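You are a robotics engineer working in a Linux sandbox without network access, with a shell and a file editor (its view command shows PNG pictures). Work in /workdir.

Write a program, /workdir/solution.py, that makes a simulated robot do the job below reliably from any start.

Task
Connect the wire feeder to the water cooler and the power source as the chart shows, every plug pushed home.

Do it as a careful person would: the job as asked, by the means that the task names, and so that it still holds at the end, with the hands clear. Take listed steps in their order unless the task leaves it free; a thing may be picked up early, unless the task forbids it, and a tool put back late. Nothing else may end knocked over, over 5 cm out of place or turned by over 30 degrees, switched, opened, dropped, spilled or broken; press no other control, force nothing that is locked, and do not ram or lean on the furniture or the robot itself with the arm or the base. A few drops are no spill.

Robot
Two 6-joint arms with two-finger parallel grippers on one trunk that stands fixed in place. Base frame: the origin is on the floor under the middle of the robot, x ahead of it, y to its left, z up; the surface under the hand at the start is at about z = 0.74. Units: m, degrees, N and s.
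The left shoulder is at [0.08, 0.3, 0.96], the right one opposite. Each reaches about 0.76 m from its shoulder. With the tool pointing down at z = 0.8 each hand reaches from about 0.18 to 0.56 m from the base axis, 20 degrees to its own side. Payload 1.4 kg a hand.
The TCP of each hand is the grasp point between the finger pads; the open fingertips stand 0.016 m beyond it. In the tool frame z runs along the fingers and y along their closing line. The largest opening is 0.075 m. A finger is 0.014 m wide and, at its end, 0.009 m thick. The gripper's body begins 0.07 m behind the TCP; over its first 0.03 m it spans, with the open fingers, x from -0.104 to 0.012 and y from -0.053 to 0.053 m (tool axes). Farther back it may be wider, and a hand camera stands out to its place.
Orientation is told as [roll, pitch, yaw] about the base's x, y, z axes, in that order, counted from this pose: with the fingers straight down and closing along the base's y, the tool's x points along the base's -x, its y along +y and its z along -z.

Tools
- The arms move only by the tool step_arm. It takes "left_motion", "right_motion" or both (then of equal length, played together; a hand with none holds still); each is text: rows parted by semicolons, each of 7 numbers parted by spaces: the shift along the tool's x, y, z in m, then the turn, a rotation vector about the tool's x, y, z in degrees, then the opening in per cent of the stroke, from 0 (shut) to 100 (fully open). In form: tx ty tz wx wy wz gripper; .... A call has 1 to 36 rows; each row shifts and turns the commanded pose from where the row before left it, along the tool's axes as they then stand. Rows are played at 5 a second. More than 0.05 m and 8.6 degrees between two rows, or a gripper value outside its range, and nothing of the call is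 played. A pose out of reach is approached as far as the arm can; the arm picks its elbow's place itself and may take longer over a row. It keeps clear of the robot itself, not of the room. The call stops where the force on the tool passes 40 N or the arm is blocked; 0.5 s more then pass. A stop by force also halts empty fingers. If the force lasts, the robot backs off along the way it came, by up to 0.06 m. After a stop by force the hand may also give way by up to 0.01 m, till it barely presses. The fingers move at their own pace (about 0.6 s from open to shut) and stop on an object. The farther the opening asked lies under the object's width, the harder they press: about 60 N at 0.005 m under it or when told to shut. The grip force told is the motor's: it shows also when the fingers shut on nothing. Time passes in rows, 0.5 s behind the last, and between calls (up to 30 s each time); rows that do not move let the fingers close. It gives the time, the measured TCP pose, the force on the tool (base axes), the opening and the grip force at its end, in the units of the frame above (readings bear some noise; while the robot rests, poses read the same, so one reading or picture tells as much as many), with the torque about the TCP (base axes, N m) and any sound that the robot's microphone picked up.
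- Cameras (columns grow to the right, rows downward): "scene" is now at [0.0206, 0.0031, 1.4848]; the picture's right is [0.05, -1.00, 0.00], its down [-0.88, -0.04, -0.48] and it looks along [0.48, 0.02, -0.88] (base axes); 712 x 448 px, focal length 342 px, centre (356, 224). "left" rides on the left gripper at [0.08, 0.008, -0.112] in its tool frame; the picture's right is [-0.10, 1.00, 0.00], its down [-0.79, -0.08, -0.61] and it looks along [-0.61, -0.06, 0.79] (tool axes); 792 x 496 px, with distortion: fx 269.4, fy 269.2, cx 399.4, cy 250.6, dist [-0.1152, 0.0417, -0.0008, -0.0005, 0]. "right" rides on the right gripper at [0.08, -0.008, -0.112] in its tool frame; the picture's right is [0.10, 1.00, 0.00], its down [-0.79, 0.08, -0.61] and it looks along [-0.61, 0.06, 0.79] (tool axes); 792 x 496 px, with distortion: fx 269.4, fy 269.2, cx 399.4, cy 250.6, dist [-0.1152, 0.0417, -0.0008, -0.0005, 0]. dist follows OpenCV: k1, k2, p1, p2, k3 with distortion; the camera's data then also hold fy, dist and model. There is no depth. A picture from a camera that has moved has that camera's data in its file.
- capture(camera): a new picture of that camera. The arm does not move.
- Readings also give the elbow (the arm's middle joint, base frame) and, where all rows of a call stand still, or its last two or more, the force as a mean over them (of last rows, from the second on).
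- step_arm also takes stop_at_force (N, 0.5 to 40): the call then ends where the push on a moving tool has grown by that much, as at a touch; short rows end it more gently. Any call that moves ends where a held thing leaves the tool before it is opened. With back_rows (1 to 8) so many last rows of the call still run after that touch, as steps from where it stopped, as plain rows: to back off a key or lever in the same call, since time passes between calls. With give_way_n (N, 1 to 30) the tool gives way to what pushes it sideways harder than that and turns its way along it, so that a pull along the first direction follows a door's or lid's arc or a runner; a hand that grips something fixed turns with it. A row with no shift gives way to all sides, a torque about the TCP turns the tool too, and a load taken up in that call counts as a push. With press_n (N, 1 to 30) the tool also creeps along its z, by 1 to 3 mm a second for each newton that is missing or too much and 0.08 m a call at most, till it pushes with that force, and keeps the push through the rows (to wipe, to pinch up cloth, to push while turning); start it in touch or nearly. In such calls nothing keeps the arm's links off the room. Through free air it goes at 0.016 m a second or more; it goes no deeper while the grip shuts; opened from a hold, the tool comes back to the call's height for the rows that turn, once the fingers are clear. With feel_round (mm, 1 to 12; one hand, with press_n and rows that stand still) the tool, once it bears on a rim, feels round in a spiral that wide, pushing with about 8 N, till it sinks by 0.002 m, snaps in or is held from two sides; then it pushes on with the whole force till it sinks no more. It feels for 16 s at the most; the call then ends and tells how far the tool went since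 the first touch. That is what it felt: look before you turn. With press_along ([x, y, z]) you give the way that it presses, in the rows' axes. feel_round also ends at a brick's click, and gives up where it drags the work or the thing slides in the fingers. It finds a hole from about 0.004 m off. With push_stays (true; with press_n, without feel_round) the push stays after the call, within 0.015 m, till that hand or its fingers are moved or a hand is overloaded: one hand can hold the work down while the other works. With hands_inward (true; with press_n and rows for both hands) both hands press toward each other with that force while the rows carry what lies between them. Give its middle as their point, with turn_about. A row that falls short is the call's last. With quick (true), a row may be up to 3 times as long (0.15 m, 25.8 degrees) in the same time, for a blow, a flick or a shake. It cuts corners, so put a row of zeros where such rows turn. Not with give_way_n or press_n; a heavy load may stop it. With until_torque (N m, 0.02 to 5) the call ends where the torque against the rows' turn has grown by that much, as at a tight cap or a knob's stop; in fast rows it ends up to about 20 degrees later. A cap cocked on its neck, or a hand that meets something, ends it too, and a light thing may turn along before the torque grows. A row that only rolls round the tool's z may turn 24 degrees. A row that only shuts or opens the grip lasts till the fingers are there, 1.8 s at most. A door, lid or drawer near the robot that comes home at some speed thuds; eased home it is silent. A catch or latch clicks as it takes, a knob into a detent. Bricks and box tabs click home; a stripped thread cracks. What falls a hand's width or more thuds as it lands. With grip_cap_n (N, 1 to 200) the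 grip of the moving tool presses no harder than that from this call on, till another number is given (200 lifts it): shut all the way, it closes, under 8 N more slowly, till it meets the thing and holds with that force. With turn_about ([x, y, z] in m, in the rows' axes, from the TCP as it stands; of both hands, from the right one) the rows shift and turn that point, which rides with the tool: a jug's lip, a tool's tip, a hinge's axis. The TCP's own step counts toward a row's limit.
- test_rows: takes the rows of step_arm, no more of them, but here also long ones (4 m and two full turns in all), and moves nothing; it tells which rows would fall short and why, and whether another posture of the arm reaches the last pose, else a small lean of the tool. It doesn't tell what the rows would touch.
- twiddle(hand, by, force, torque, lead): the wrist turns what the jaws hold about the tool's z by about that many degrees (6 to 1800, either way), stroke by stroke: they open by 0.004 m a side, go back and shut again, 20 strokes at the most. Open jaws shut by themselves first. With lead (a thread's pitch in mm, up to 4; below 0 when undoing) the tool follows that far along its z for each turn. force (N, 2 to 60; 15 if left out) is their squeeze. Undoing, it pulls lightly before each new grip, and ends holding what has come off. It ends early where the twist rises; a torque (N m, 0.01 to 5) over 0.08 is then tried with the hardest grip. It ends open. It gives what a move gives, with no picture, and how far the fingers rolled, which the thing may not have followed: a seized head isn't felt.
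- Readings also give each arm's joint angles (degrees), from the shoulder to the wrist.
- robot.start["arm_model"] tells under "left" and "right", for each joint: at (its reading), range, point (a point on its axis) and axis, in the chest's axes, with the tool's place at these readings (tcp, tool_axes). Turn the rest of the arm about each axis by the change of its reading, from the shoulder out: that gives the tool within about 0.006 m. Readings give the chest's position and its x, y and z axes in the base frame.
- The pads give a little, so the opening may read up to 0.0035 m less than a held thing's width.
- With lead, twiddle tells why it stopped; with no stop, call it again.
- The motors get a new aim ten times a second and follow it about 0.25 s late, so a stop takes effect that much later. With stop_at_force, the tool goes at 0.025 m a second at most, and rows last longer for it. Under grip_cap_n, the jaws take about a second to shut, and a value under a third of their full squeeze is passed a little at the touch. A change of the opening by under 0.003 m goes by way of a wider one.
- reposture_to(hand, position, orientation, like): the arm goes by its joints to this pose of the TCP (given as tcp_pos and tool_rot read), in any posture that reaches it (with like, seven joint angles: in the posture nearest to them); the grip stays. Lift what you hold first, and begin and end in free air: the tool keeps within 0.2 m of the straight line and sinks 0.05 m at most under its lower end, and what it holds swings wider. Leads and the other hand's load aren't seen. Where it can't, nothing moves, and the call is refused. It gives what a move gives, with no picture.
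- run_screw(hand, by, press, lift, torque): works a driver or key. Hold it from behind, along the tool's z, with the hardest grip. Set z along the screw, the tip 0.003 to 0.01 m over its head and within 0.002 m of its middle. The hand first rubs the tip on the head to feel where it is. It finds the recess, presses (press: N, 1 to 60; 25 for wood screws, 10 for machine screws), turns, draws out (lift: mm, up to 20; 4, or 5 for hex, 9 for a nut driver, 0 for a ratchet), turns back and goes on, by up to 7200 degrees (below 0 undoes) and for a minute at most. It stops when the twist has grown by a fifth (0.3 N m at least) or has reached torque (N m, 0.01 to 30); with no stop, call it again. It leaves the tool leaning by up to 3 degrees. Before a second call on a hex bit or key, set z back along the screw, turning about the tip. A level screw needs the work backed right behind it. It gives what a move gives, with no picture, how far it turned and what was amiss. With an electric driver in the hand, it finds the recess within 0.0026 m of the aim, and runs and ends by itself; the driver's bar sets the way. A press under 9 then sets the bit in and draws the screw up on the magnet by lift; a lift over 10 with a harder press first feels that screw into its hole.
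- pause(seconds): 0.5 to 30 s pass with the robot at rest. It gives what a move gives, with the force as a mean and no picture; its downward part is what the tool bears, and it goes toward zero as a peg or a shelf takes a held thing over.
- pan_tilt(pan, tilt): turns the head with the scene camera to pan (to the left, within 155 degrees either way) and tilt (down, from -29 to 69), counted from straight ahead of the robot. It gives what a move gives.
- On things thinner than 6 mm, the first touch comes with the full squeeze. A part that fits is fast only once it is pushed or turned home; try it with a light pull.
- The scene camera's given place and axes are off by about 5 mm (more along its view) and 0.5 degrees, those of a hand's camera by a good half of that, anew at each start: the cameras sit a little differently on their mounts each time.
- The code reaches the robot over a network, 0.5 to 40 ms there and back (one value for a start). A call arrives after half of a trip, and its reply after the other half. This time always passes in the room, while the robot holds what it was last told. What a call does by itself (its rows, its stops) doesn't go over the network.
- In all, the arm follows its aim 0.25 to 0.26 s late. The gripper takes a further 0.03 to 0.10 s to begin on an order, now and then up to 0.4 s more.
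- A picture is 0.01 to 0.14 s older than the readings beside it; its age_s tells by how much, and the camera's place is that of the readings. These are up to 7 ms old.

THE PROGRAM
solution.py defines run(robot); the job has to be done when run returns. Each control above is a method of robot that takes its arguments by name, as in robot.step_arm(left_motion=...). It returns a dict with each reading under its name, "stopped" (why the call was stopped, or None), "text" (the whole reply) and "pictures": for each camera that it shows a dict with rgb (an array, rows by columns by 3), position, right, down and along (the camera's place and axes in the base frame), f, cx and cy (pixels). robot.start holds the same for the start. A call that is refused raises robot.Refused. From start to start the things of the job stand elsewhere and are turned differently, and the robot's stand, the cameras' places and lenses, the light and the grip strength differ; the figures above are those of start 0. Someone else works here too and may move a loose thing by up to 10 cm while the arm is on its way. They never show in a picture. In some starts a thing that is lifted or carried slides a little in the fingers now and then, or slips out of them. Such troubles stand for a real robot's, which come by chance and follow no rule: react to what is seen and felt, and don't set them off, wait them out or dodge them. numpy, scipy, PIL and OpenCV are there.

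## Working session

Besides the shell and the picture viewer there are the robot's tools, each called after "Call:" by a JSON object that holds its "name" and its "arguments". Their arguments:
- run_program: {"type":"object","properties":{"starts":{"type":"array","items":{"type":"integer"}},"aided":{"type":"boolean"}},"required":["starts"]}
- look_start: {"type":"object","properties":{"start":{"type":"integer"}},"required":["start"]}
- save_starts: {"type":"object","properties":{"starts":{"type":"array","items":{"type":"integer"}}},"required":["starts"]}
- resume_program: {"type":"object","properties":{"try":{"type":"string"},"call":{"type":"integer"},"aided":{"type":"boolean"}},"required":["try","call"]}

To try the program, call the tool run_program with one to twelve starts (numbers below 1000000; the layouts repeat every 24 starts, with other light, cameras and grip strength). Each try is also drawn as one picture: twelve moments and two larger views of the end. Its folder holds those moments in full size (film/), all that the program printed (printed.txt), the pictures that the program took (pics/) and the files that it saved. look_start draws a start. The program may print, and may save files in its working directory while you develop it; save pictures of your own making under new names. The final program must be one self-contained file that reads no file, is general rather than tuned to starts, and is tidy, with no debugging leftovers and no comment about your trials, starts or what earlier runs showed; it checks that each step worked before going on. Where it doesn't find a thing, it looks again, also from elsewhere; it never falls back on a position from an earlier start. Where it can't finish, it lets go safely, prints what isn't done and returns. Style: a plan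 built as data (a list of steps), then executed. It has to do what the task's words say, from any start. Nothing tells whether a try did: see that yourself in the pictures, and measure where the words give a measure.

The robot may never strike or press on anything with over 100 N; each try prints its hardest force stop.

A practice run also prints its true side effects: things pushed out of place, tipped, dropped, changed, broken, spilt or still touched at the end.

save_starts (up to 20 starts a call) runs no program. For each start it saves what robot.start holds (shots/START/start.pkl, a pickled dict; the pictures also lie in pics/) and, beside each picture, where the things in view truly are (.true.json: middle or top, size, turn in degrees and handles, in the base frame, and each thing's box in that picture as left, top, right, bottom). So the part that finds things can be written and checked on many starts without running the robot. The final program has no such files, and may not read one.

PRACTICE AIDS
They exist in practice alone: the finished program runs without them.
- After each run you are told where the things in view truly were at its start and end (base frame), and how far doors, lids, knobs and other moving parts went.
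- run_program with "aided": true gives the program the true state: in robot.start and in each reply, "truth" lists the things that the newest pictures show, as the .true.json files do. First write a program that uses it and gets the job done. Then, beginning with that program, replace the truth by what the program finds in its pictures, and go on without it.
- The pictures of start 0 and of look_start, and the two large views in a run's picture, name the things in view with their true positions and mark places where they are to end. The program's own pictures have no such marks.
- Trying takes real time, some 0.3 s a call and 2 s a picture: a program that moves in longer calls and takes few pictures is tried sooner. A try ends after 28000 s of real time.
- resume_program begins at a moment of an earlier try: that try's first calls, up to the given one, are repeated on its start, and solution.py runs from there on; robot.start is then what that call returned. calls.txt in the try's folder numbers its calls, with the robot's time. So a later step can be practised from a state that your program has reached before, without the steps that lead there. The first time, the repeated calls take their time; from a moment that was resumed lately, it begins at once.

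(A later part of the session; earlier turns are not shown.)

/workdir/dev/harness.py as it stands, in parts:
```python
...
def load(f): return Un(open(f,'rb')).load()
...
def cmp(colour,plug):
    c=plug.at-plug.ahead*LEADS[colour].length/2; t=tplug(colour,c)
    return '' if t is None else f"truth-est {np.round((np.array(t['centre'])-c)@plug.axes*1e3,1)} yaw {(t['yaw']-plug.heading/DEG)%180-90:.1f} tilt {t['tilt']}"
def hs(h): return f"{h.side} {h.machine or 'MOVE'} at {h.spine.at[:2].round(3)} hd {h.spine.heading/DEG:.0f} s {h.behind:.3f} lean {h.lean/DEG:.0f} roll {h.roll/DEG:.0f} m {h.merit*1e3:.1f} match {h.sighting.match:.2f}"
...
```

View /workdir/dev/g2.png

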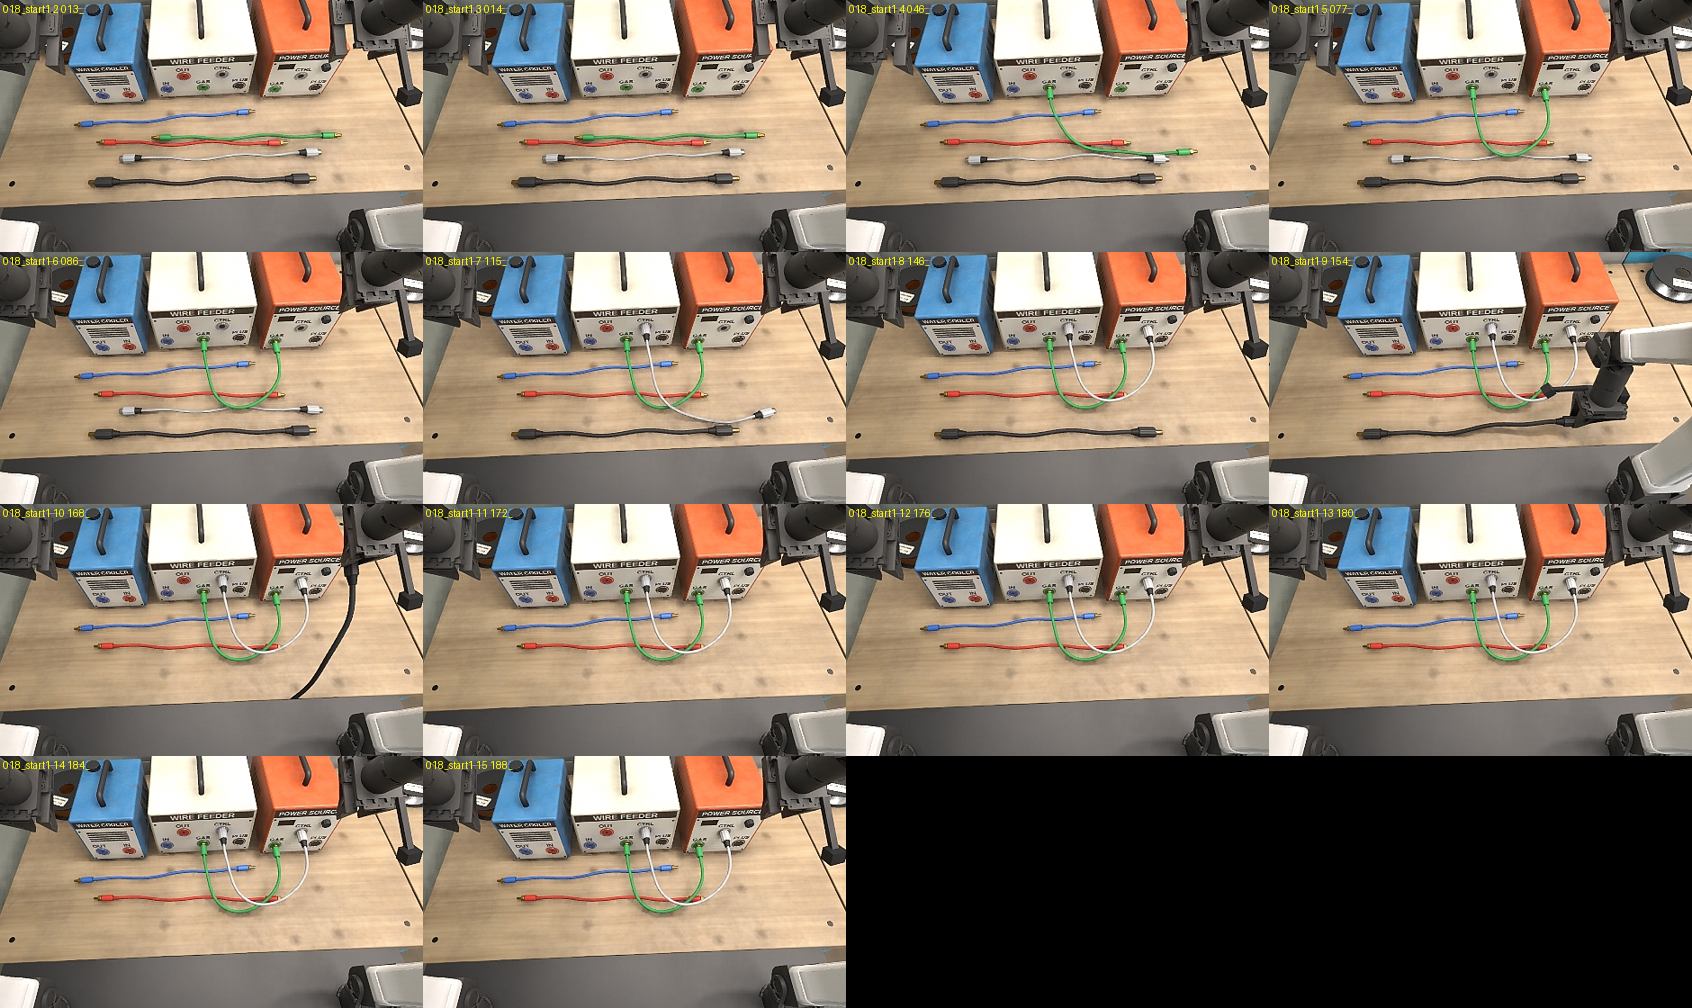

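View /workdir/dev/g.png

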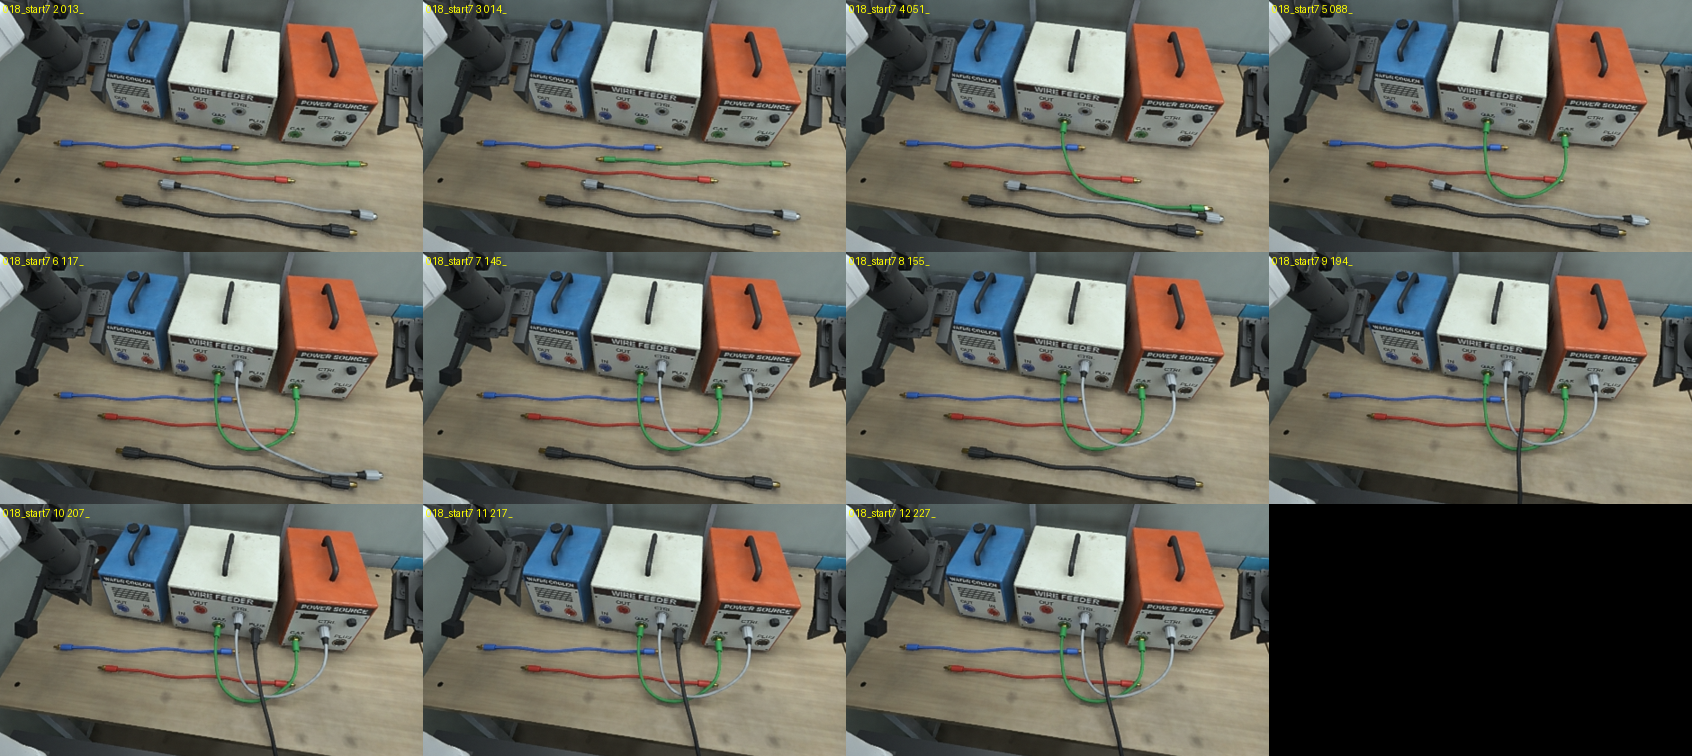

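```bash
cd /workdir; for s in 5 7 9 13; do echo "=== $s"; cut -c1-170 runs/018_start$s/log.txt | grep -v "| heard: snap" | grep -v " end \| truth \[\|push roll\|  | stopped\|^  " | sed 's/the force on the tool passed its limit at//; s/(the readings.*//; s/truth-est//'; done
```

```text
=== 5
[0 0s] look scene True [0.77 0.74 0.42]
[10 21s] order ['green', 'blue', 'red', 'grey', 'black'] arms ['left', 'right'] mounted {'right', 'left'}
[10 21s] == green 0 real 47
[11 21s] hold green right feeder at [0.456 0.09 ] hd 76 s 0.053 lean 47 roll -15 m -5.2 match 0.77  [2. 0. 0.] yaw -1.4 tilt 90
[13 35s] aimed [0.  0.4] -0.8  [ 2. -0.  0.] yaw -0.6 tilt 90
[16 40s] shut 0.016 F [-1.3 -2.9  3.4] tool err [2.5 1.3 1.4] [-0.6 -0.6  0.4]
[21 50s] in hand [-2.7 -0.  -2.2] seen [2.9 0.  0.6] [0. 0. 0.]  [0.4 0.4 0.5] yaw -5.4 tilt 92 op 0.016
[31 65s]    tips (-6.4 -2.1 1.2 3N)(-5.8 0.0 -0.3 1N)(3.1 -0.2 0.5 2N)(5.6 0.2 1.3 2N)(6.8 -0.3 0.9 5N)(10.7 -0.3 1.8 6N)(14.8 -0.2 2.6 13N)(18.8 -0.6 2.5 17N)(14.9 0.2 -
[34 70s] == green 1 real 150
[35 70s] hold green right power at [ 0.388 -0.399] hd -59 s 0.053 lean 47 roll 0 m 15.0 match 0.70  [3.7 1.9 0. ] yaw 0.5 tilt 90
[37 75s] aimed [0. 1.] -0.5  [3.6 1.2 0. ] yaw 1.0 tilt 90
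[39 79s] !! The green lead: the right arm stopped: stopped in row 2 (right hand):  40 N 
[42 84s] hold green right power at [ 0.389 -0.399] hd -58 s 0.053 lean 47 roll 0 m 15.0 match 0.69  [3.  1.8 0. ] yaw 0.5 tilt 90
[44 88s] aimed [-0.   0.5] 0.1  [3.  1.2 0. ] yaw 0.3 tilt 90
[47 92s] !! The green lead: the right arm stopped: stopped in row 1 (right hand):  40 N 
[51 98s] hold green right power at [ 0.387 -0.4  ] hd -60 s 0.053 lean 47 roll 0 m 14.6 match 0.65  [4.4 1.  0. ] yaw 0.5 tilt 90
[53 103s] aimed [ 0.  -0.1] 0.1  [4.4 1.1 0. ] yaw 0.4 tilt 90
[56 108s] shut 0.0162 F [-3.2  3.   7.4] tool err [1.5 2.2 1.7] [-0.1 -0.7 -0.1]
[61 117s] in hand [-1.6  0.  -2.3] seen [ 3.4  0.  -0.1] [0. 0. 0.]  [-0.1  0.5  0.1] yaw -1.6 tilt 90 op 0.0162
[71 134s]    tips (-7.6 0.4 -1.4 3N)(-5.6 0.5 0.2 -0N)(3.4 -1.8 1.0 1N)(6.8 -2.0 0.9 5N)(10.1 -2.1 1.9 6N)(13.6 -2.5 2.7 11N)(18.1 -2.7 4.2 12N)(21.6 -3.0 3.6 33N)(15.8 -
[74 139s] == grey 2 real 296
[75 139s] hold grey right feeder at [0.283 0.012] hd 92 s 0.050 lean 48 roll 0 m 5.7 match 0.70  [ 0.4 -1.5  0. ] yaw -1.3 tilt 90
[77 147s] aimed [-0.  -0.3] -0.5  [ 0.4 -1.   0. ] yaw -0.8 tilt 90
[80 152s] shut 0.0224 F [-2.  -8.5 16. ] tool err [ 8.  -6.8  6.8] [ 0.9 -2.6 -1.4]
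[85 162s] in hand [-8.5  0.  -8.5] seen [3.7 0.  0.5] [0. 0. 0.]  [0.1 0.9 0. ] yaw 0.4 tilt 90 op 0.0224
[94 176s]    tips (-6.0 -0.3 0.7 1N)(-6.4 0.5 0.5 1N)(-4.8 -0.2 0.3 0N)(4.0 -0.5 1.1 4N)(6.7 -0.4 1.9 7N)(9.2 -0.8 2.4 11N)(13.8 -0.4 2.7 16N)(11.5 -0.3 0.6 2N)
[97 180s] == grey 3 real 376
[98 180s] hold grey right power at [ 0.311 -0.476] hd -79 s 0.050 lean 48 roll 0 m 14.2 match 0.61  [-0.1  0.7  0. ] yaw 1.6 tilt 90
[100 186s] !! The grey lead: it is not where it was seen
[102 190s] hold grey right power at [ 0.31  -0.475] hd -78 s 0.050 lean 48 roll 0 m 14.0 match 0.59  [0.5 1.1 0. ] yaw 1.5 tilt 90
[104 196s] aimed [-0.   0.7] 0.4  [0.5 0.3 0. ] yaw 1.1 tilt 90
[107 202s] shut 0.0226 F [-0.3  4.5  9.3] tool err [3.3 0.7 1.3] [ 0.  -0.8  0.2]
[112 211s] in hand [-3.4  0.  -2. ] seen [2.8 0.  1.1] [0. 0. 0.]  [-0.1 -0.5 -0.3] yaw -0.3 tilt 90 op 0.0226
[126 231s]    tips (-3.8 -2.2 0.2 1N)(-5.1 1.3 -0.2 -1N)(-6.7 0.9 -0.9 -2N)(3.6 -0.8 1.7 3N)(5.1 -0.3 2.6 5N)(5.8 0.4 2.3 6N)(4.7 1.1 2.0 -2N)(6.2 0.9 2.3 8N)(7.6 -0.4 2.
Traceback (most recent call last):
ValueError: max() iterable argument is empty
=== 7
[0 0s] look scene True [0.73 0.25 0.5 ]
[10 22s] order ['green', 'blue', 'red', 'grey', 'black'] arms ['left', 'right'] mounted {'right', 'left'}
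[10 22s] == green 0 real 52
[11 22s] hold green right feeder at [0.429 0.1  ] hd 97 s 0.053 lean 47 roll -7 m 12.1 match 0.70  [2.1 0.8 0. ] yaw -5.9 tilt 90
[13 36s] aimed [-0.  -1.8] -0.0  [2.1 2.7 0. ] yaw -5.9 tilt 90
[16 40s] shut 0.0159 F [-2.3 -4.   4.7] tool err [-0.   2.3 -0. ] [-0.4 -0.3  0.3]
[21 51s] in hand [-0.   0.  -0.5] seen [ 1.1  0.  -0.9] [0. 0. 0.]  [0.9 1.3 0.4] yaw -1.9 tilt 90 op 0.0159
[37 71s]    tips (-6.6 -1.1 -0.5 2N)(-5.5 -0.1 -1.4 -1N)(-5.4 -0.1 -0.4 -0N)(1.4 0.3 3.4 7N)(1.4 0.4 0.2 6N)(1.5 -0.0 -0.9 3N)(1.3 -0.5 -0.4 1N)(3.0 -2.9 1.5 -1N)(4.8 -2.
[40 76s] == green 1 real 147
[41 76s] hold green right power at [ 0.349 -0.312] hd -84 s 0.053 lean 47 roll 0 m 6.6 match 0.57  [2.2 0.4 0. ] yaw -0.9 tilt 90
[43 82s] aimed [-0.  -1.1] -1.4  [2.1 2.2 0. ] yaw 0.5 tilt 90
[46 87s] shut 0.0157 F [-1.3  3.1 13. ] tool err [ 6.8 -3.6  6.8] [-0.2 -3.4 -1.7]
[51 97s] in hand [-7.6  0.  -9.4] seen [ 5.6  0.  -0.1] [0. 0. 0.]  [0.4 0.8 0.2] yaw -0.7 tilt 87 op 0.0158
[67 120s]    tips (-6.5 0.2 -1.7 0N)(-6.4 0.1 0.4 -0N)(2.0 -0.5 0.5 6N)(1.7 1.4 0.9 5N)(1.8 0.3 -0.8 5N)(2.2 0.1 0.6 2N)(2.6 -0.3 1.2 3N)(2.0 -0.1 1.6 2N)(2.1 -1.0 1.1 4N
[70 124s] == grey 2 real 254
[71 124s] hold grey right feeder at [0.342 0.122] hd 83 s 0.050 lean 48 roll 0 m 9.4 match 0.54  [0.  1.8 0. ] yaw 1.0 tilt 90
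[73 131s] aimed [-0.   0.3] 1.0  [0.  1.2 0. ] yaw 0.0 tilt 90
[76 135s] shut 0.0219 F [-1.5 -0.9  3.9] tool err [ 1.7 -0.6  0.6] [ 0.4 -0.9 -0.4]
[81 145s] in hand [-1.8  0.  -1.3] seen [ 1.3  0.  -0.1] [0. 0. 0.]  [ 0.2  0.1 -0.2] yaw -23.4 tilt 90 op 0.0218
[92 161s]    tips (-6.2 -2.2 0.6 1N)(-6.1 0.3 -0.7 0N)(-4.8 1.5 0.7 1N)(1.4 0.4 2.2 6N)(3.4 -0.2 0.5 3N)(7.0 -0.6 1.2 5N)(9.7 -1.2 1.7 10N)(13.5 -1.4 2.6 11N)(16.9 -2.2 2
[95 166s] == grey 3 real 322
[96 166s] hold grey right power at [ 0.315 -0.348] hd -82 s 0.050 lean 48 roll 0 m 13.6 match 0.58  [-1.5  0.5  0. ] yaw -0.6 tilt 90
[98 172s] aimed [-0.  -0.5] -0.6  [-1.5  1.2  0. ] yaw 0.0 tilt 90
[101 177s] shut 0.0221 F [1.1 2.4 5.3] tool err [1.  0.7 0.6] [-0.4 -0.6 -0.2]
[106 188s] in hand [-1.   0.  -1.1] seen [3.3 0.  0.7] [0. 0. 0.]  [-0.2  0.3 -0.2] yaw 0.5 tilt 90 op 0.022
[117 204s]    tips (-5.9 0.7 0.9 2N)(-4.7 -0.0 0.6 0N)(-7.8 0.1 -1.2 -2N)(2.7 -0.4 2.3 5N)(5.1 0.6 2.5 3N)(6.9 1.0 2.2 6N)(10.1 0.7 3.2 10N)(11.9 1.1 3.6 14N)(16.7 0.5 5.
[121 208s] prelay right MOVE at [ 0.286 -0.293] hd -89 s 0.034 lean 0 roll 0 m -11.4 match 0.79 0.014
[123 215s] aimed [0.  1.4] -1.6 
[126 220s] !! the right arm stopped: stopped in row 1 (right hand):  40 N 
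[129 226s] == black 4 real 425
[130 226s] hold black left feeder at [ 0.286 -0.265] hd -89 s 0.062 lean 46 roll 0 m 5.9 match 0.80  [1.8 2.4 0. ] yaw 0.3 tilt 90
[132 234s] look left False drift [ 0. -0.  0.] [0. 0. 0.] [ 0.3  0.6  0.6 -0.4 -0.8  2.3]
[132 234s] aimed [0.  1.4] -0.1  [1.8 1.  0. ] yaw 0.4 tilt 90
[135 240s] shut 0.0246 F [-1.1  3.7  2.5] tool err [ 1.6  2.7 -0. ] [-0.2 -0.1  0.3]
[138 247s] NO WATCH
[138 247s] in hand [-1.6  0.  -0.1] seen [-0.4  0.  -0.1] [0. 0. 0.]  [ 0.  -0.1 -0. ] yaw 9.5 tilt 88 op 0.0246
[161 273s]    tips (-9.0 -0.6 -5.1 2N)(-7.1 -0.2 -1.9 3N)(-6.8 -0.0 -1.3 4N)(3.8 0.2 5.3 10N)(4.9 0.7 5.7 13N)(5.0 1.0 5.4 14N)(3.7 0.4 3.0 4N)(5.0 1.7 3.0 12N)(5.3 2.0 2
[164 279s] == black 5 real 510
[165 279s] hold black left MOVE at [ 0.206 -0.076] hd -5 s 0.106 lean -20 roll 0 m -22.0 match 0.00  [-368.1  -59.4   50. ] yaw 11.0 tilt 90
[165 279s]    to left MOVE at [ 0.326 -0.016] hd -95 s 0.106 lean -20 roll 0 m -22.0 match 0.00
[167 286s] look left False drift [ 0.  0. -0.] [0. 0. 0.] [ 0.2  0.7  0.6 -0.4 -0.9  2.2]
[167 286s] aimed [-0.2  3.5] 3.6 
[170 291s] shut 0.006 F [-0.5  2.   3.4] tool err [-2.1  0.7  0.8] [-0.1  0.2 -0.1]
[177 304s] hold black left MOVE at [0.212 0.543] hd 98 s 0.034 lean 20 roll 0 m -15.7 match 0.34  [-643.1 -216.7   42. ] yaw 78.2 tilt 90
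[177 304s]    to left MOVE at [0.332 0.303] hd 98 s 0.034 lean 20 roll 0 m -15.7 match 0.34
[179 311s] look left False drift [ 0. -0. -0.] [0. 0. 0.] [ 0.2  0.7  0.6 -0.4 -0.9  2.2]
[179 311s] BLIND [0. 0.] 0.0 
[182 316s] shut 0.0001 F [-0.5  0.1 -0.2] tool err [ 0.6 -0.9 -2.7] [0.1 0.  0.2]
[182 316s] !! The black lead: the fingers did not close on it alone
[186 322s] hold black left MOVE at [0.213 0.543] hd 98 s 0.034 lean 20 roll 0 m -16.0 match 0.31  [-646.2 -208.3   42. ] yaw 77.5 tilt 90
[186 322s]    to left MOVE at [0.333 0.303] hd 98 s 0.034 lean 20 roll 0 m -16.0 match 0.31
[188 328s] look left False drift [0. 0. 0.] [0. 0. 0.] [ 0.2  0.7  0.6 -0.4 -0.9  2.2]
[188 328s] BLIND [0. 0.] 0.0 
[191 334s] shut 0.0 F [0.4 0.3 0.1] tool err [-1.2  1.1 -1.4] [ 0.3 -0.2  0.2]
[191 334s] !! The black lead: the fingers did not close on it alone
=== 9
[10 21s] order ['blue', 'green', 'red', 'grey', 'black'] arms ['left', 'right'] mounted {'left', 'right'}
[10 21s] == green 0 real 37
[11 21s] hold green right feeder at [0.373 0.041] hd 91 s 0.053 lean 47 roll 0 m 15.4 match 0.82  [1.6 1.3 0. ] yaw -6.8 tilt 90
[13 33s] aimed [-0.  -0.3] -0.5  [1.6 1.8 0. ] yaw -6.3 tilt 90
[16 38s] shut 0.0162 F [-1.6 -3.5  5.6] tool err [ 0.  -0.8  0.4] [-0.1 -0.4 -0. ]
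[21 47s] in hand [-0.1  0.  -0.8] seen [ 1.5  0.  -0.5] [0. 0. 0.]  [0.  2.9 0.2] yaw 22.7 tilt 90 op 0.0162
[41 70s]    tips (-5.8 -2.1 -0.7 1N)(-6.3 -0.5 -0.8 2N)(-6.0 0.7 0.1 0N)(1.4 0.4 0.8 7N)(1.3 -0.1 -1.2 4N)(1.2 -0.4 -0.9 2N)(2.1 -2.5 1.2 -0N)(3.1 -3.0 1.9 0N)(3.5 -3.2 1
[44 76s] == green 1 real 118
[45 76s] hold green right power at [ 0.322 -0.379] hd -79 s 0.053 lean 47 roll 0 m 6.3 match 0.62  [-0.3 -1.   0. ] yaw -0.0 tilt 90
[47 81s] aimed [0.  1.4] -1.5  [-0.3 -1.7  0. ] yaw 1.5 tilt 90
[49 85s] !! The green lead: the right arm stopped: stopped in row 3 (right hand):  40 N 
[52 90s] hold green right power at [ 0.321 -0.377] hd -80 s 0.053 lean 47 roll 0 m 14.9 match 0.69  [ 0.6 -0.9  0. ] yaw -0.5 tilt 90
[54 95s] aimed [0.  0.4] -1.0  [ 0.6 -0.9  0. ] yaw 0.5 tilt 90
[57 100s] shut 0.0161 F [-2.   5.2 11.7] tool err [1.3 0.4 0.3] [-0.1 -0.4 -0.2]
[62 109s] in hand [-1.4  0.  -0.7] seen [ 0.9  0.  -0.5] [0. 0. 0.]  [-0.   1.4  0. ] yaw -0.0 tilt 90 op 0.0161
[83 133s]    tips (-6.9 -0.7 0.6 1N)(-4.7 0.8 -0.2 1N)(-6.5 0.2 -1.0 -0N)(-0.2 -0.5 -1.3 10N)(-0.5 -0.1 -0.1 1N)(-0.8 0.6 2.7 2N)(-0.4 -0.5 2.6 1N)(-0.5 0.2 1.4 6N)(-0.9 
[86 138s] == grey 2 real 227
[87 138s] hold grey right feeder at [0.299 0.104] hd 92 s 0.050 lean 48 roll 0 m -0.9 match 0.67  [1.6 0.8 0. ] yaw -1.8 tilt 90
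[89 143s] !! The grey lead: it is not where it was seen
[91 148s] hold grey right feeder at [0.299 0.106] hd 93 s 0.050 lean 48 roll 0 m -1.3 match 0.66  [0.5 0.2 0. ] yaw -3.1 tilt 90
[93 153s] BLIND [0. 0.] 0.0  [0.5 0.2 0. ] yaw -3.1 tilt 90
[96 158s] shut 0.0225 F [ 0.9 -3.9  8.7] tool err [ 7.6 -6.4  7.3] [ 1.2 -2.  -1.1]
[101 168s] in hand [-8.   0.  -8.5] seen [-1.8  0.  -0.9] [0. 0. 0.]  [0.  2.5 0. ] yaw -2.9 tilt 90 op 0.0225
[111 182s]    tips (-5.5 -1.0 0.7 3N)(-6.1 -0.0 -0.2 -0N)(3.2 -0.1 0.3 8N)(5.6 -0.3 1.1 6N)(6.8 -0.3 0.5 11N)(8.3 -1.1 0.9 12N)(10.4 -1.0 2.1 13N)(14.7 -1.6 2.7 20N)(10.9
[114 187s] == grey 3 real 317
[115 187s] hold grey right power at [ 0.27 -0.41] hd -85 s 0.050 lean 48 roll 0 m 4.2 match 0.37  [ 0.3 -1.7  0. ] yaw -0.3 tilt 90
[117 193s] look right False drift [-0.  0. -0.] [0. 0. 0.] [0.3 0.5 0.7 1.  0.9 2.8]
[117 193s] !! The grey lead: it is not where it was seen
[119 198s] hold grey right power at [ 0.272 -0.412] hd -87 s 0.050 lean 48 roll 0 m 4.4 match 0.40  [-2.1 -2.7  0. ] yaw 2.0 tilt 90
[121 205s] look right False drift [-0. -0. -0.] [0. 0. 0.] [0.3 0.5 0.7 1.  0.9 2.8]
[121 205s] BLIND [0. 0.] 0.0  [-2.1 -2.7  0. ] yaw 2.0 tilt 90
[123 209s] !! The grey lead: the right arm stopped: stopped in row 3 (right hand):  40 N 
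[126 214s] hold grey right MOVE at [ 0.275 -0.439] hd -87 s 0.028 lean 0 roll 0 m -15.1 match 0.38  [-0.3 -2.9  0. ] yaw 0.0 tilt 90
[126 214s]    to right MOVE at [ 0.335 -0.439] hd -87 s 0.028 lean 0 roll 0 m -15.1 match 0.38
[128 221s] look right False drift [0. 0. 0.] [0. 0. 0.] [0.3 0.5 0.7 1.  0.9 2.8]
[128 221s] aimed [0. 0.] -0.7 
[130 226s] !! The grey lead: the right arm stopped: stopped in row 2 (right hand):  52 N 
[133 230s] prelay right MOVE at [ 0.248 -0.407] hd -90 s 0.034 lean 0 roll 0 m -14.6 match 0.39 0.014
[135 236s] look right False drift [ 0.  0. -0.] [0. 0. 0.] [0.3 0.5 0.7 1.  0.9 2.8]
[135 236s] aimed [-0.  -0.1] -0.6 
[137 241s] !! the right arm stopped: stopped in row 2 (right hand):  56 N 
[139 245s] == black 3 real 397
[140 245s] hold black right feeder at [0.248 0.095] hd 91 s 0.062 lean 46 roll 0 m 4.2 match 0.87  [3.6 1.2 0. ] yaw -0.7 tilt 90
[142 252s] aimed [-0.  -0.7] -0.4  [3.6 2.1 0. ] yaw -0.3 tilt 90
[144 256s] !! The black lead: the right arm stopped: stopped in row 2 (right hand):  40 N 
[147 261s] hold black right feeder at [0.248 0.096] hd 90 s 0.062 lean 46 roll 0 m 4.2 match 0.87  [3.5 1.2 0. ] yaw -0.4 tilt 90
[149 268s] aimed [ 0.  -1.2] 0.5  [3.5 2.2 0. ] yaw -1.0 tilt 90
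[152 273s] shut 0.025 F [-1.2 -3.4  6.3] tool err [ 2.1 -0.2  0.6] [ 0.  -0.3 -0.4]
[155 279s] NO WATCH
[155 279s] in hand [-2.1  0.  -0.8] seen [ 1.6  0.  -1.8] [0. 0. 0.]  [-0.   0.8 -0. ] yaw 1.6 tilt 88 op 0.025
[165 293s]    tips (-9.9 3.2 -3.2 3N)(-6.6 1.3 -0.1 4N)(-6.4 0.6 -0.5 3N)(4.1 -1.0 1.0 4N)(7.1 -1.3 1.5 6N)(11.9 -2.3 2.6 8N)(16.3 -3.5 3.4 17N)(21.2 -4.0 3.6 21N)(25.1 -
[168 299s] == black 4 real 472
[169 299s] hold black right power at [ 0.598 -0.685] hd -3 s 0.062 lean 46 roll -7 m 10.6 match 0.31  [-178.1  553.3   42. ] yaw 7.3 tilt 90
[171 304s] look right False drift [0. 0. 0.] [0. 0. 0.] [0.4 0.5 0.6 1.1 0.8 2.9]
[171 304s] !! The black lead: it is not where it was seen
[173 308s] hold black right MOVE at [ 0.561 -0.683] hd -15 s 0.034 lean 40 roll 0 m -16.5 match 0.33  [ 239.9 -515.9   42. ] yaw 19.3 tilt 90
[173 308s]    to right MOVE at [ 0.321 -0.533] hd 45 s 0.034 lean 40 roll 0 m -16.5 match 0.33
[175 313s] look right False drift [0. 0. 0.] [0. 0. 0.] [0.4 0.5 0.6 1.1 0.8 2.9]
[175 313s] !! The black lead: it is not where it was seen
[177 318s] hold black right power at [ 0.584 -0.677] hd -4 s 0.062 lean 46 roll 0 m 13.4 match 0.46  [-166.1  545.2   42. ] yaw 7.5 tilt 90
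[179 323s] look right False drift [ 0. -0.  0.] [0. 0. 0.] [0.4 0.5 0.6 1.1 0.8 2.9]
[179 323s] !! The black lead: it is not where it was seen
=== 13
[0 0s] look scene True [0.7  0.34 0.62]
[10 22s] order ['green', 'red', 'blue', 'grey', 'black'] arms ['left', 'right'] mounted {'right', 'left'}
[10 22s] == green 0 real 52
[11 22s] hold green right feeder at [0.431 0.133] hd 84 s 0.053 lean 47 roll 0 m 13.1 match 0.73  [2.9 0.8 0. ] yaw -4.6 tilt 90
[13 36s] aimed [ 0.1 -2.1] 2.1  [2.9 1.9 0. ] yaw -6.7 tilt 90
[16 40s] shut 0.0159 F [-2.7 -3.   4.2] tool err [ 0.2 -1.4  1.1] [ 0.2 -0.3  0. ]
[21 50s] in hand [-0.2  0.  -1.4] seen [ 2.9  0.  -0.6] [0. 0. 0.]  [-0.1  2.7  0.3] yaw -2.5 tilt 90 op 0.0159
[43 75s]    tips (-5.4 0.0 -0.8 2N)(-5.2 0.2 -0.3 2N)(-6.8 0.6 -1.8 -2N)(1.4 0.0 1.9 8N)(1.3 0.0 -1.4 7N)(1.4 -0.3 -1.5 3N)(1.2 0.4 -0.5 2N)(1.2 -0.1 -0.1 1N)(2.3 -2.6 1.
[46 80s] == green 1 real 149
[47 80s] hold green right power at [ 0.345 -0.303] hd -80 s 0.053 lean 47 roll 0 m 5.0 match 0.45  [3.2 1.7 0. ] yaw 1.8 tilt 90
[49 86s] aimed [ 0.  -0.1] 0.7  [3.2 1.4 0. ] yaw 1.1 tilt 90
[52 91s] shut 0.0 F [-1.8  1.4 18.6] tool err [18.3 -2.7 15.3] [-0.  -7.5 -2.8]
[52 91s] !! The green lead: the fingers did not close on it alone
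[56 96s] hold green left power at [ 0.321 -0.308] hd -89 s 0.053 lean 47 roll 0 m 7.1 match 0.46  [3.1 2.3 0. ] yaw -0.6 tilt 90
[58 103s] aimed [0.  2.4] -1.0  [3.1 0.4 0. ] yaw 0.4 tilt 90
[61 108s] shut 0.0156 F [-2.1  2.7  4.1] tool err [4.6 0.  6.9] [ 0.5 -1.5  0.5]
[63 110s]    | left hand out of reach, approached as far as the arm can: row 1 (row 1: the arm would meet the other arm; short by 0.013
[66 114s] in hand [-5.   0.  -8.1] seen [ 3.1  0.  -0. ] [0. 0. 0.]  [ 0.4  2.3 -0.1] yaw 22.2 tilt 87 op 0.0153
[74 129s] !! The green lead: a place is out of the left arm's reach
[74 129s]    tips (-6.6 -1.4 3.9 2N)(-5.5 0.1 -0.4 2N)(-5.8 0.8 -1.8 -5N)(3.3 0.9 2.3 1N)(8.1 0.8 0.7 9N)(13.4 1.9 1.0 12N)(17.8 3.3 1.2 17N)
[76 132s]    | left hand out of reach, approached as far as the arm can: row 9 (row 9: the arm would meet the other arm; short by 0.01 
[77 133s]    | left hand out of reach, approached as far as the arm can: row 1 (row 1: the arm would meet the other arm; short by 0.009
[81 141s] hold green left power at [ 0.298 -0.297] hd -95 s 0.053 lean 47 roll 0 m 10.2 match 0.47  [3.2 1.8 0. ] yaw 1.4 tilt 90
[83 147s] aimed [-0.   0.4] 0.4  [3.2 1.2 0. ] yaw 1.0 tilt 90
[86 152s] shut 0.0154 F [ 1.9 -2.3  4.4] tool err [5.5 0.3 6.3] [ 0.7 -1.4  0.4]
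[91 163s] in hand [-5.8  0.  -7.4] seen [ 5.1  0.  -1.5] [0. 0. 0.]  [-0.4  0.4  0.1] yaw -1.5 tilt 87 op 0.0156
[105 182s] !! The green lead: a place is out of the left arm's reach
[105 182s]    tips (-3.7 -0.9 1.1 3N)(-6.1 -0.2 -1.0 2N)(-6.9 0.1 -0.4 -5N)(2.6 0.5 2.9 10N)(3.8 0.9 1.7 12N)(3.9 0.8 1.8 11N)(2.8 -0.4 -0.8 4N)(4.3 0.3 0.7 3N)(4.2 0.8 -
[107 184s]    | left hand out of reach, approached as far as the arm can: row 6 (row 6: the arm would meet the other arm; short by 0.005
[111 194s] == grey 1 real 363
[112 194s] hold grey right feeder at [0.321 0.119] hd 82 s 0.050 lean 48 roll 0 m 11.6 match 0.58  [0.4 2.6 0. ] yaw 2.3 tilt 90
[114 201s] aimed [-0.   0.1] 2.8  [0.5 1.6 0. ] yaw -0.6 tilt 90
[117 206s] shut 0.0225 F [-0.4 -2.9  2.7] tool err [ 1.1 -0.3  1.6] [-0.  -0.3 -0.1]
[122 216s] in hand [-1.1  0.  -1.8] seen [-1.  0.  0.] [0. 0. 0.]  [0.1 2.  0. ] yaw 1.1 tilt 90 op 0.0225
[133 232s]    tips (-5.4 -1.7 0.2 3N)(-5.6 -0.2 0.5 1N)(-6.2 0.5 -0.9 -1N)(3.1 -0.5 0.7 8N)(5.2 -0.4 1.4 7N)(7.0 -0.7 1.1 9N)(8.8 -1.3 1.7 11N)(10.6 -1.6 2.4 12N)(15.2 -2
[136 237s] == grey 2 real 429
[137 237s] hold grey right power at [ 0.268 -0.351] hd -96 s 0.050 lean 48 roll -7 m 12.6 match 0.57  [-0.5 -0.6  0. ] yaw -0.8 tilt 90
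[139 242s] look right False drift [-0.  0.  0.] [0. 0. 0.] [-0.2  0.9  0.1 -0.9  0.  -7.3]
[139 242s] !! The grey lead: it is not where it was seen
[141 248s] hold grey left power at [ 0.267 -0.35 ] hd -97 s 0.050 lean 48 roll 15 m 8.8 match 0.62  [-0.2  0.2  0. ] yaw 0.4 tilt 90
[143 255s] look left False drift [-0.  0.  0.] [0. 0. 0.] [ 0.4  1.   0.3 -0.8  0.9  5.7]
[143 255s] !! The grey lead: it is not where it was seen
[145 261s] hold grey right power at [ 0.268 -0.351] hd -97 s 0.050 lean 48 roll -7 m 12.4 match 0.55  [-1.1 -0.5  0. ] yaw 0.2 tilt 90
[147 267s] look right False drift [-0.  0. -0.] [0. 0. 0.] [-0.2  0.9  0.1 -0.9  0.  -7.3]
[147 267s] aimed [ 0.  -3.4] 0.0  [-1.1  2.9  0. ] yaw 0.2 tilt 90
[150 272s] shut 0.0223 F [ 3.4 -2.1 20.5] tool err [ 1.6 -0.6  1.2] [ 0.3 -0.2 -0.2]
[155 282s] in hand [-1.7  0.  -1.3] seen [ 0.6  0.  -0.4] [0. 0. 0.]  [-0.   0.8 -0.3] yaw 1.4 tilt 90 op 0.0223
[178 308s]    tips (-6.0 0.7 0.7 2N)(1.6 1.4 -0.5 7N)(1.4 1.1 -0.3 2N)(1.7 0.3 0.8 3N)(1.8 -0.8 -0.1 3N)(2.4 -2.4 2.5 1N)(3.6 -2.1 2.8 4N)(4.4 -2.7 2.7 2N)(4.8 -2.9 2.8 4
[182 313s] prelay right MOVE at [ 0.275 -0.211] hd -93 s 0.034 lean 0 roll 0 m -12.4 match 0.66 0.014
[184 319s] aimed [-0.   0.4] 0.4 
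[186 323s] !! the right arm stopped: stopped in row 2 (right hand):  45 N 
[188 328s] == black 3 real 576
[189 328s] hold black left feeder at [ 0.276 -0.182] hd -94 s 0.062 lean 46 roll 0 m 6.6 match 0.57  [2.1 0.5 0. ] yaw 0.8 tilt 90
[191 336s] BLIND [0. 0.] 0.0  [2.1 0.5 0. ] yaw 0.8 tilt 90
[194 340s] shut 0.0244 F [-1.   3.2  6.5] tool err [7.8 5.1 5.4] [-0.6 -1.6  0.8]
[197 346s] NO WATCH
[197 346s] in hand [-8.   0.  -6.8] seen [ 1.6  0.  -2.2] [0. 0. 0.]  [-0.   0.9  0. ] yaw 13.5 tilt 89 op 0.0244
[221 373s]    tips (-12.1 0.9 -6.1 5N)(-8.7 1.8 -4.2 2N)(-5.6 -0.2 0.8 2N)(2.4 0.6 4.8 13N)(3.2 1.2 4.4 17N)(3.4 1.3 4.1 12N)(2.2 0.2 2.7 7N)(2.6 0.8 1.1 8N)(3.4 1.0 1.3 
[224 379s] == black 4 real 668
[225 379s] hold black right MOVE at [ 0.544 -0.652] hd -24 s 0.034 lean 40 roll 0 m -16.7 match 0.29  [ 272.3 -510.3   42. ] yaw 27.1 tilt 89
[225 379s]    to right MOVE at [ 0.334 -0.412] hd 66 s 0.034 lean 40 roll 0 m -16.7 match 0.29
[227 385s] look right False drift [ 0. -0.  0.] [0. 0. 0.] [-0.3  1.   0.1 -0.9 -0.1 -7.3]
[227 385s] !! The black lead: it is not where it was seen
[229 389s] hold black right power at [ 0.57  -0.664] hd -12 s 0.062 lean 46 roll 0 m 13.0 match 0.42  [-198.4  562.    42. ] yaw 14.6 tilt 89
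[231 394s] look right False drift [0. 0. 0.] [0. 0. 0.] [-0.3  1.   0.1 -0.9 -0.1 -7.3]
[231 394s] !! The black lead: it is not where it was seen
[233 399s] hold black right power at [ 0.575 -0.662] hd -13 s 0.062 lean 46 roll 0 m 12.3 match 0.33  [-217.   553.5   42. ] yaw 16.1 tilt 89
[235 404s] look right False drift [ 0. -0.  0.] [0. 0. 0.] [-0.3  1.   0.1 -0.9 -0.1 -7.3]
[235 404s] !! The black lead: it is not where it was seen
```

```bash
cd /workdir; cat > dev/st.py <<'E'
import sys,pickle,glob; sys.path.insert(0,'/workdir/dev')
import numpy as np
np.set_printoptions(precision=3,suppress=True,linewidth=200)
for d in sorted(glob.glob('runs/'+sys.argv[1])):
    L=pickle.load(open(d+'/log.pkl','rb'))
    for i,(n,name,kw,r) in enumerate(L):
        if r.get('stopped'):
            side='left' if 'left_motion' in kw else 'right'
            prev=[x for x in L[:i] if 'time_s' in x[3]][-1][3]
            rows=np.array([[float(v) for v in row.split()] for row in kw[side+'_motion'].split(';')])
            print(d[5:],n,side,r['stopped'][8:14],len(rows),'from',np.array(prev[side+'_tcp_pos']),'to',np.array(r[side+'_tcp_pos']),'F',np.array(r[side+'_contact_force']),'T',np.array(r[side+'_ft_torque']),r['stopped'][60:66],r['stopped'][110:170] if 'back' in r['stopped'] else '')
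E
python3 dev/st.py '018*'
```

```text
018_start1 65 left in row 2 from [ 0.291 -0.273  0.776] to [ 0.293 -0.277  0.759] F [ 0.9 -3.2  0.8] T [0.05 0.   0.01] ts lim 
018_start13 186 right in row 2 from [ 0.271 -0.201  0.772] to [ 0.269 -0.202  0.762] F [ 1.5 -1.2  4.3] T [ 0.08 -0.15 -0.05] its li 
018_start2 154 right in row 2 from [ 0.268 -0.5    0.77 ] to [ 0.28  -0.502  0.756] F [ 0.6  0.1 -1.5] T [ 0.   -0.06 -0.01] its li 
018_start2 161 right in row 2 from [ 0.276 -0.5    0.769] to [ 0.283 -0.503  0.754] F [-0.7  0.2 -1. ] T [ 0.   -0.08  0.01] its li 
018_start2 168 right in row 3 from [ 0.277 -0.502  0.772] to [ 0.293 -0.503  0.756] F [-0.5 -0.2  1.5] T [0.44 0.01 0.  ] its li 
018_start5 39 right in row 2 from [ 0.391 -0.398  0.772] to [ 0.393 -0.4    0.753] F [0.7 2.  1.8] T [-0.02 -0.03  0.01] its li 
018_start5 47 right in row 2 from [ 0.393 -0.401  0.751] to [ 0.396 -0.4    0.752] F [-1.1  1.9  2.5] T [-0.05 -0.02 -0.02] its li 
018_start7 126 right in row 2 from [ 0.285 -0.288  0.756] to [ 0.287 -0.287  0.756] F [-2.4  0.   1. ] T [ 0.03  0.02 -0.01] its li 
018_start9 49 right in row 3 from [ 0.327 -0.379  0.781] to [ 0.329 -0.377  0.758] F [-0.2  0.6  2.3] T [ 0.02  0.04 -0.03] its li 
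018_start9 123 right in row 3 from [ 0.274 -0.413  0.78 ] to [ 0.278 -0.425  0.778] F [0.7 0.8 1.4] T [-0.06  0.02  0.02] its li 
018_start9 130 right in row 2 from [ 0.274 -0.445  0.775] to [ 0.274 -0.447  0.773] F [ 1.2 -0.7  5.3] T [-0.03  0.15  0.03] its li 
018_start9 137 right in row 2 from [ 0.247 -0.412  0.774] to [ 0.248 -0.41   0.769] F [-0.1 -3.4  5.7] T [-0.07 -0.13  0.03] its li 
018_start9 144 right in row 2 from [0.24  0.099 0.78 ] to [0.241 0.103 0.762] F [0.4 0.7 1.3] T [-0.02 -0.01 -0.03] its li 
```

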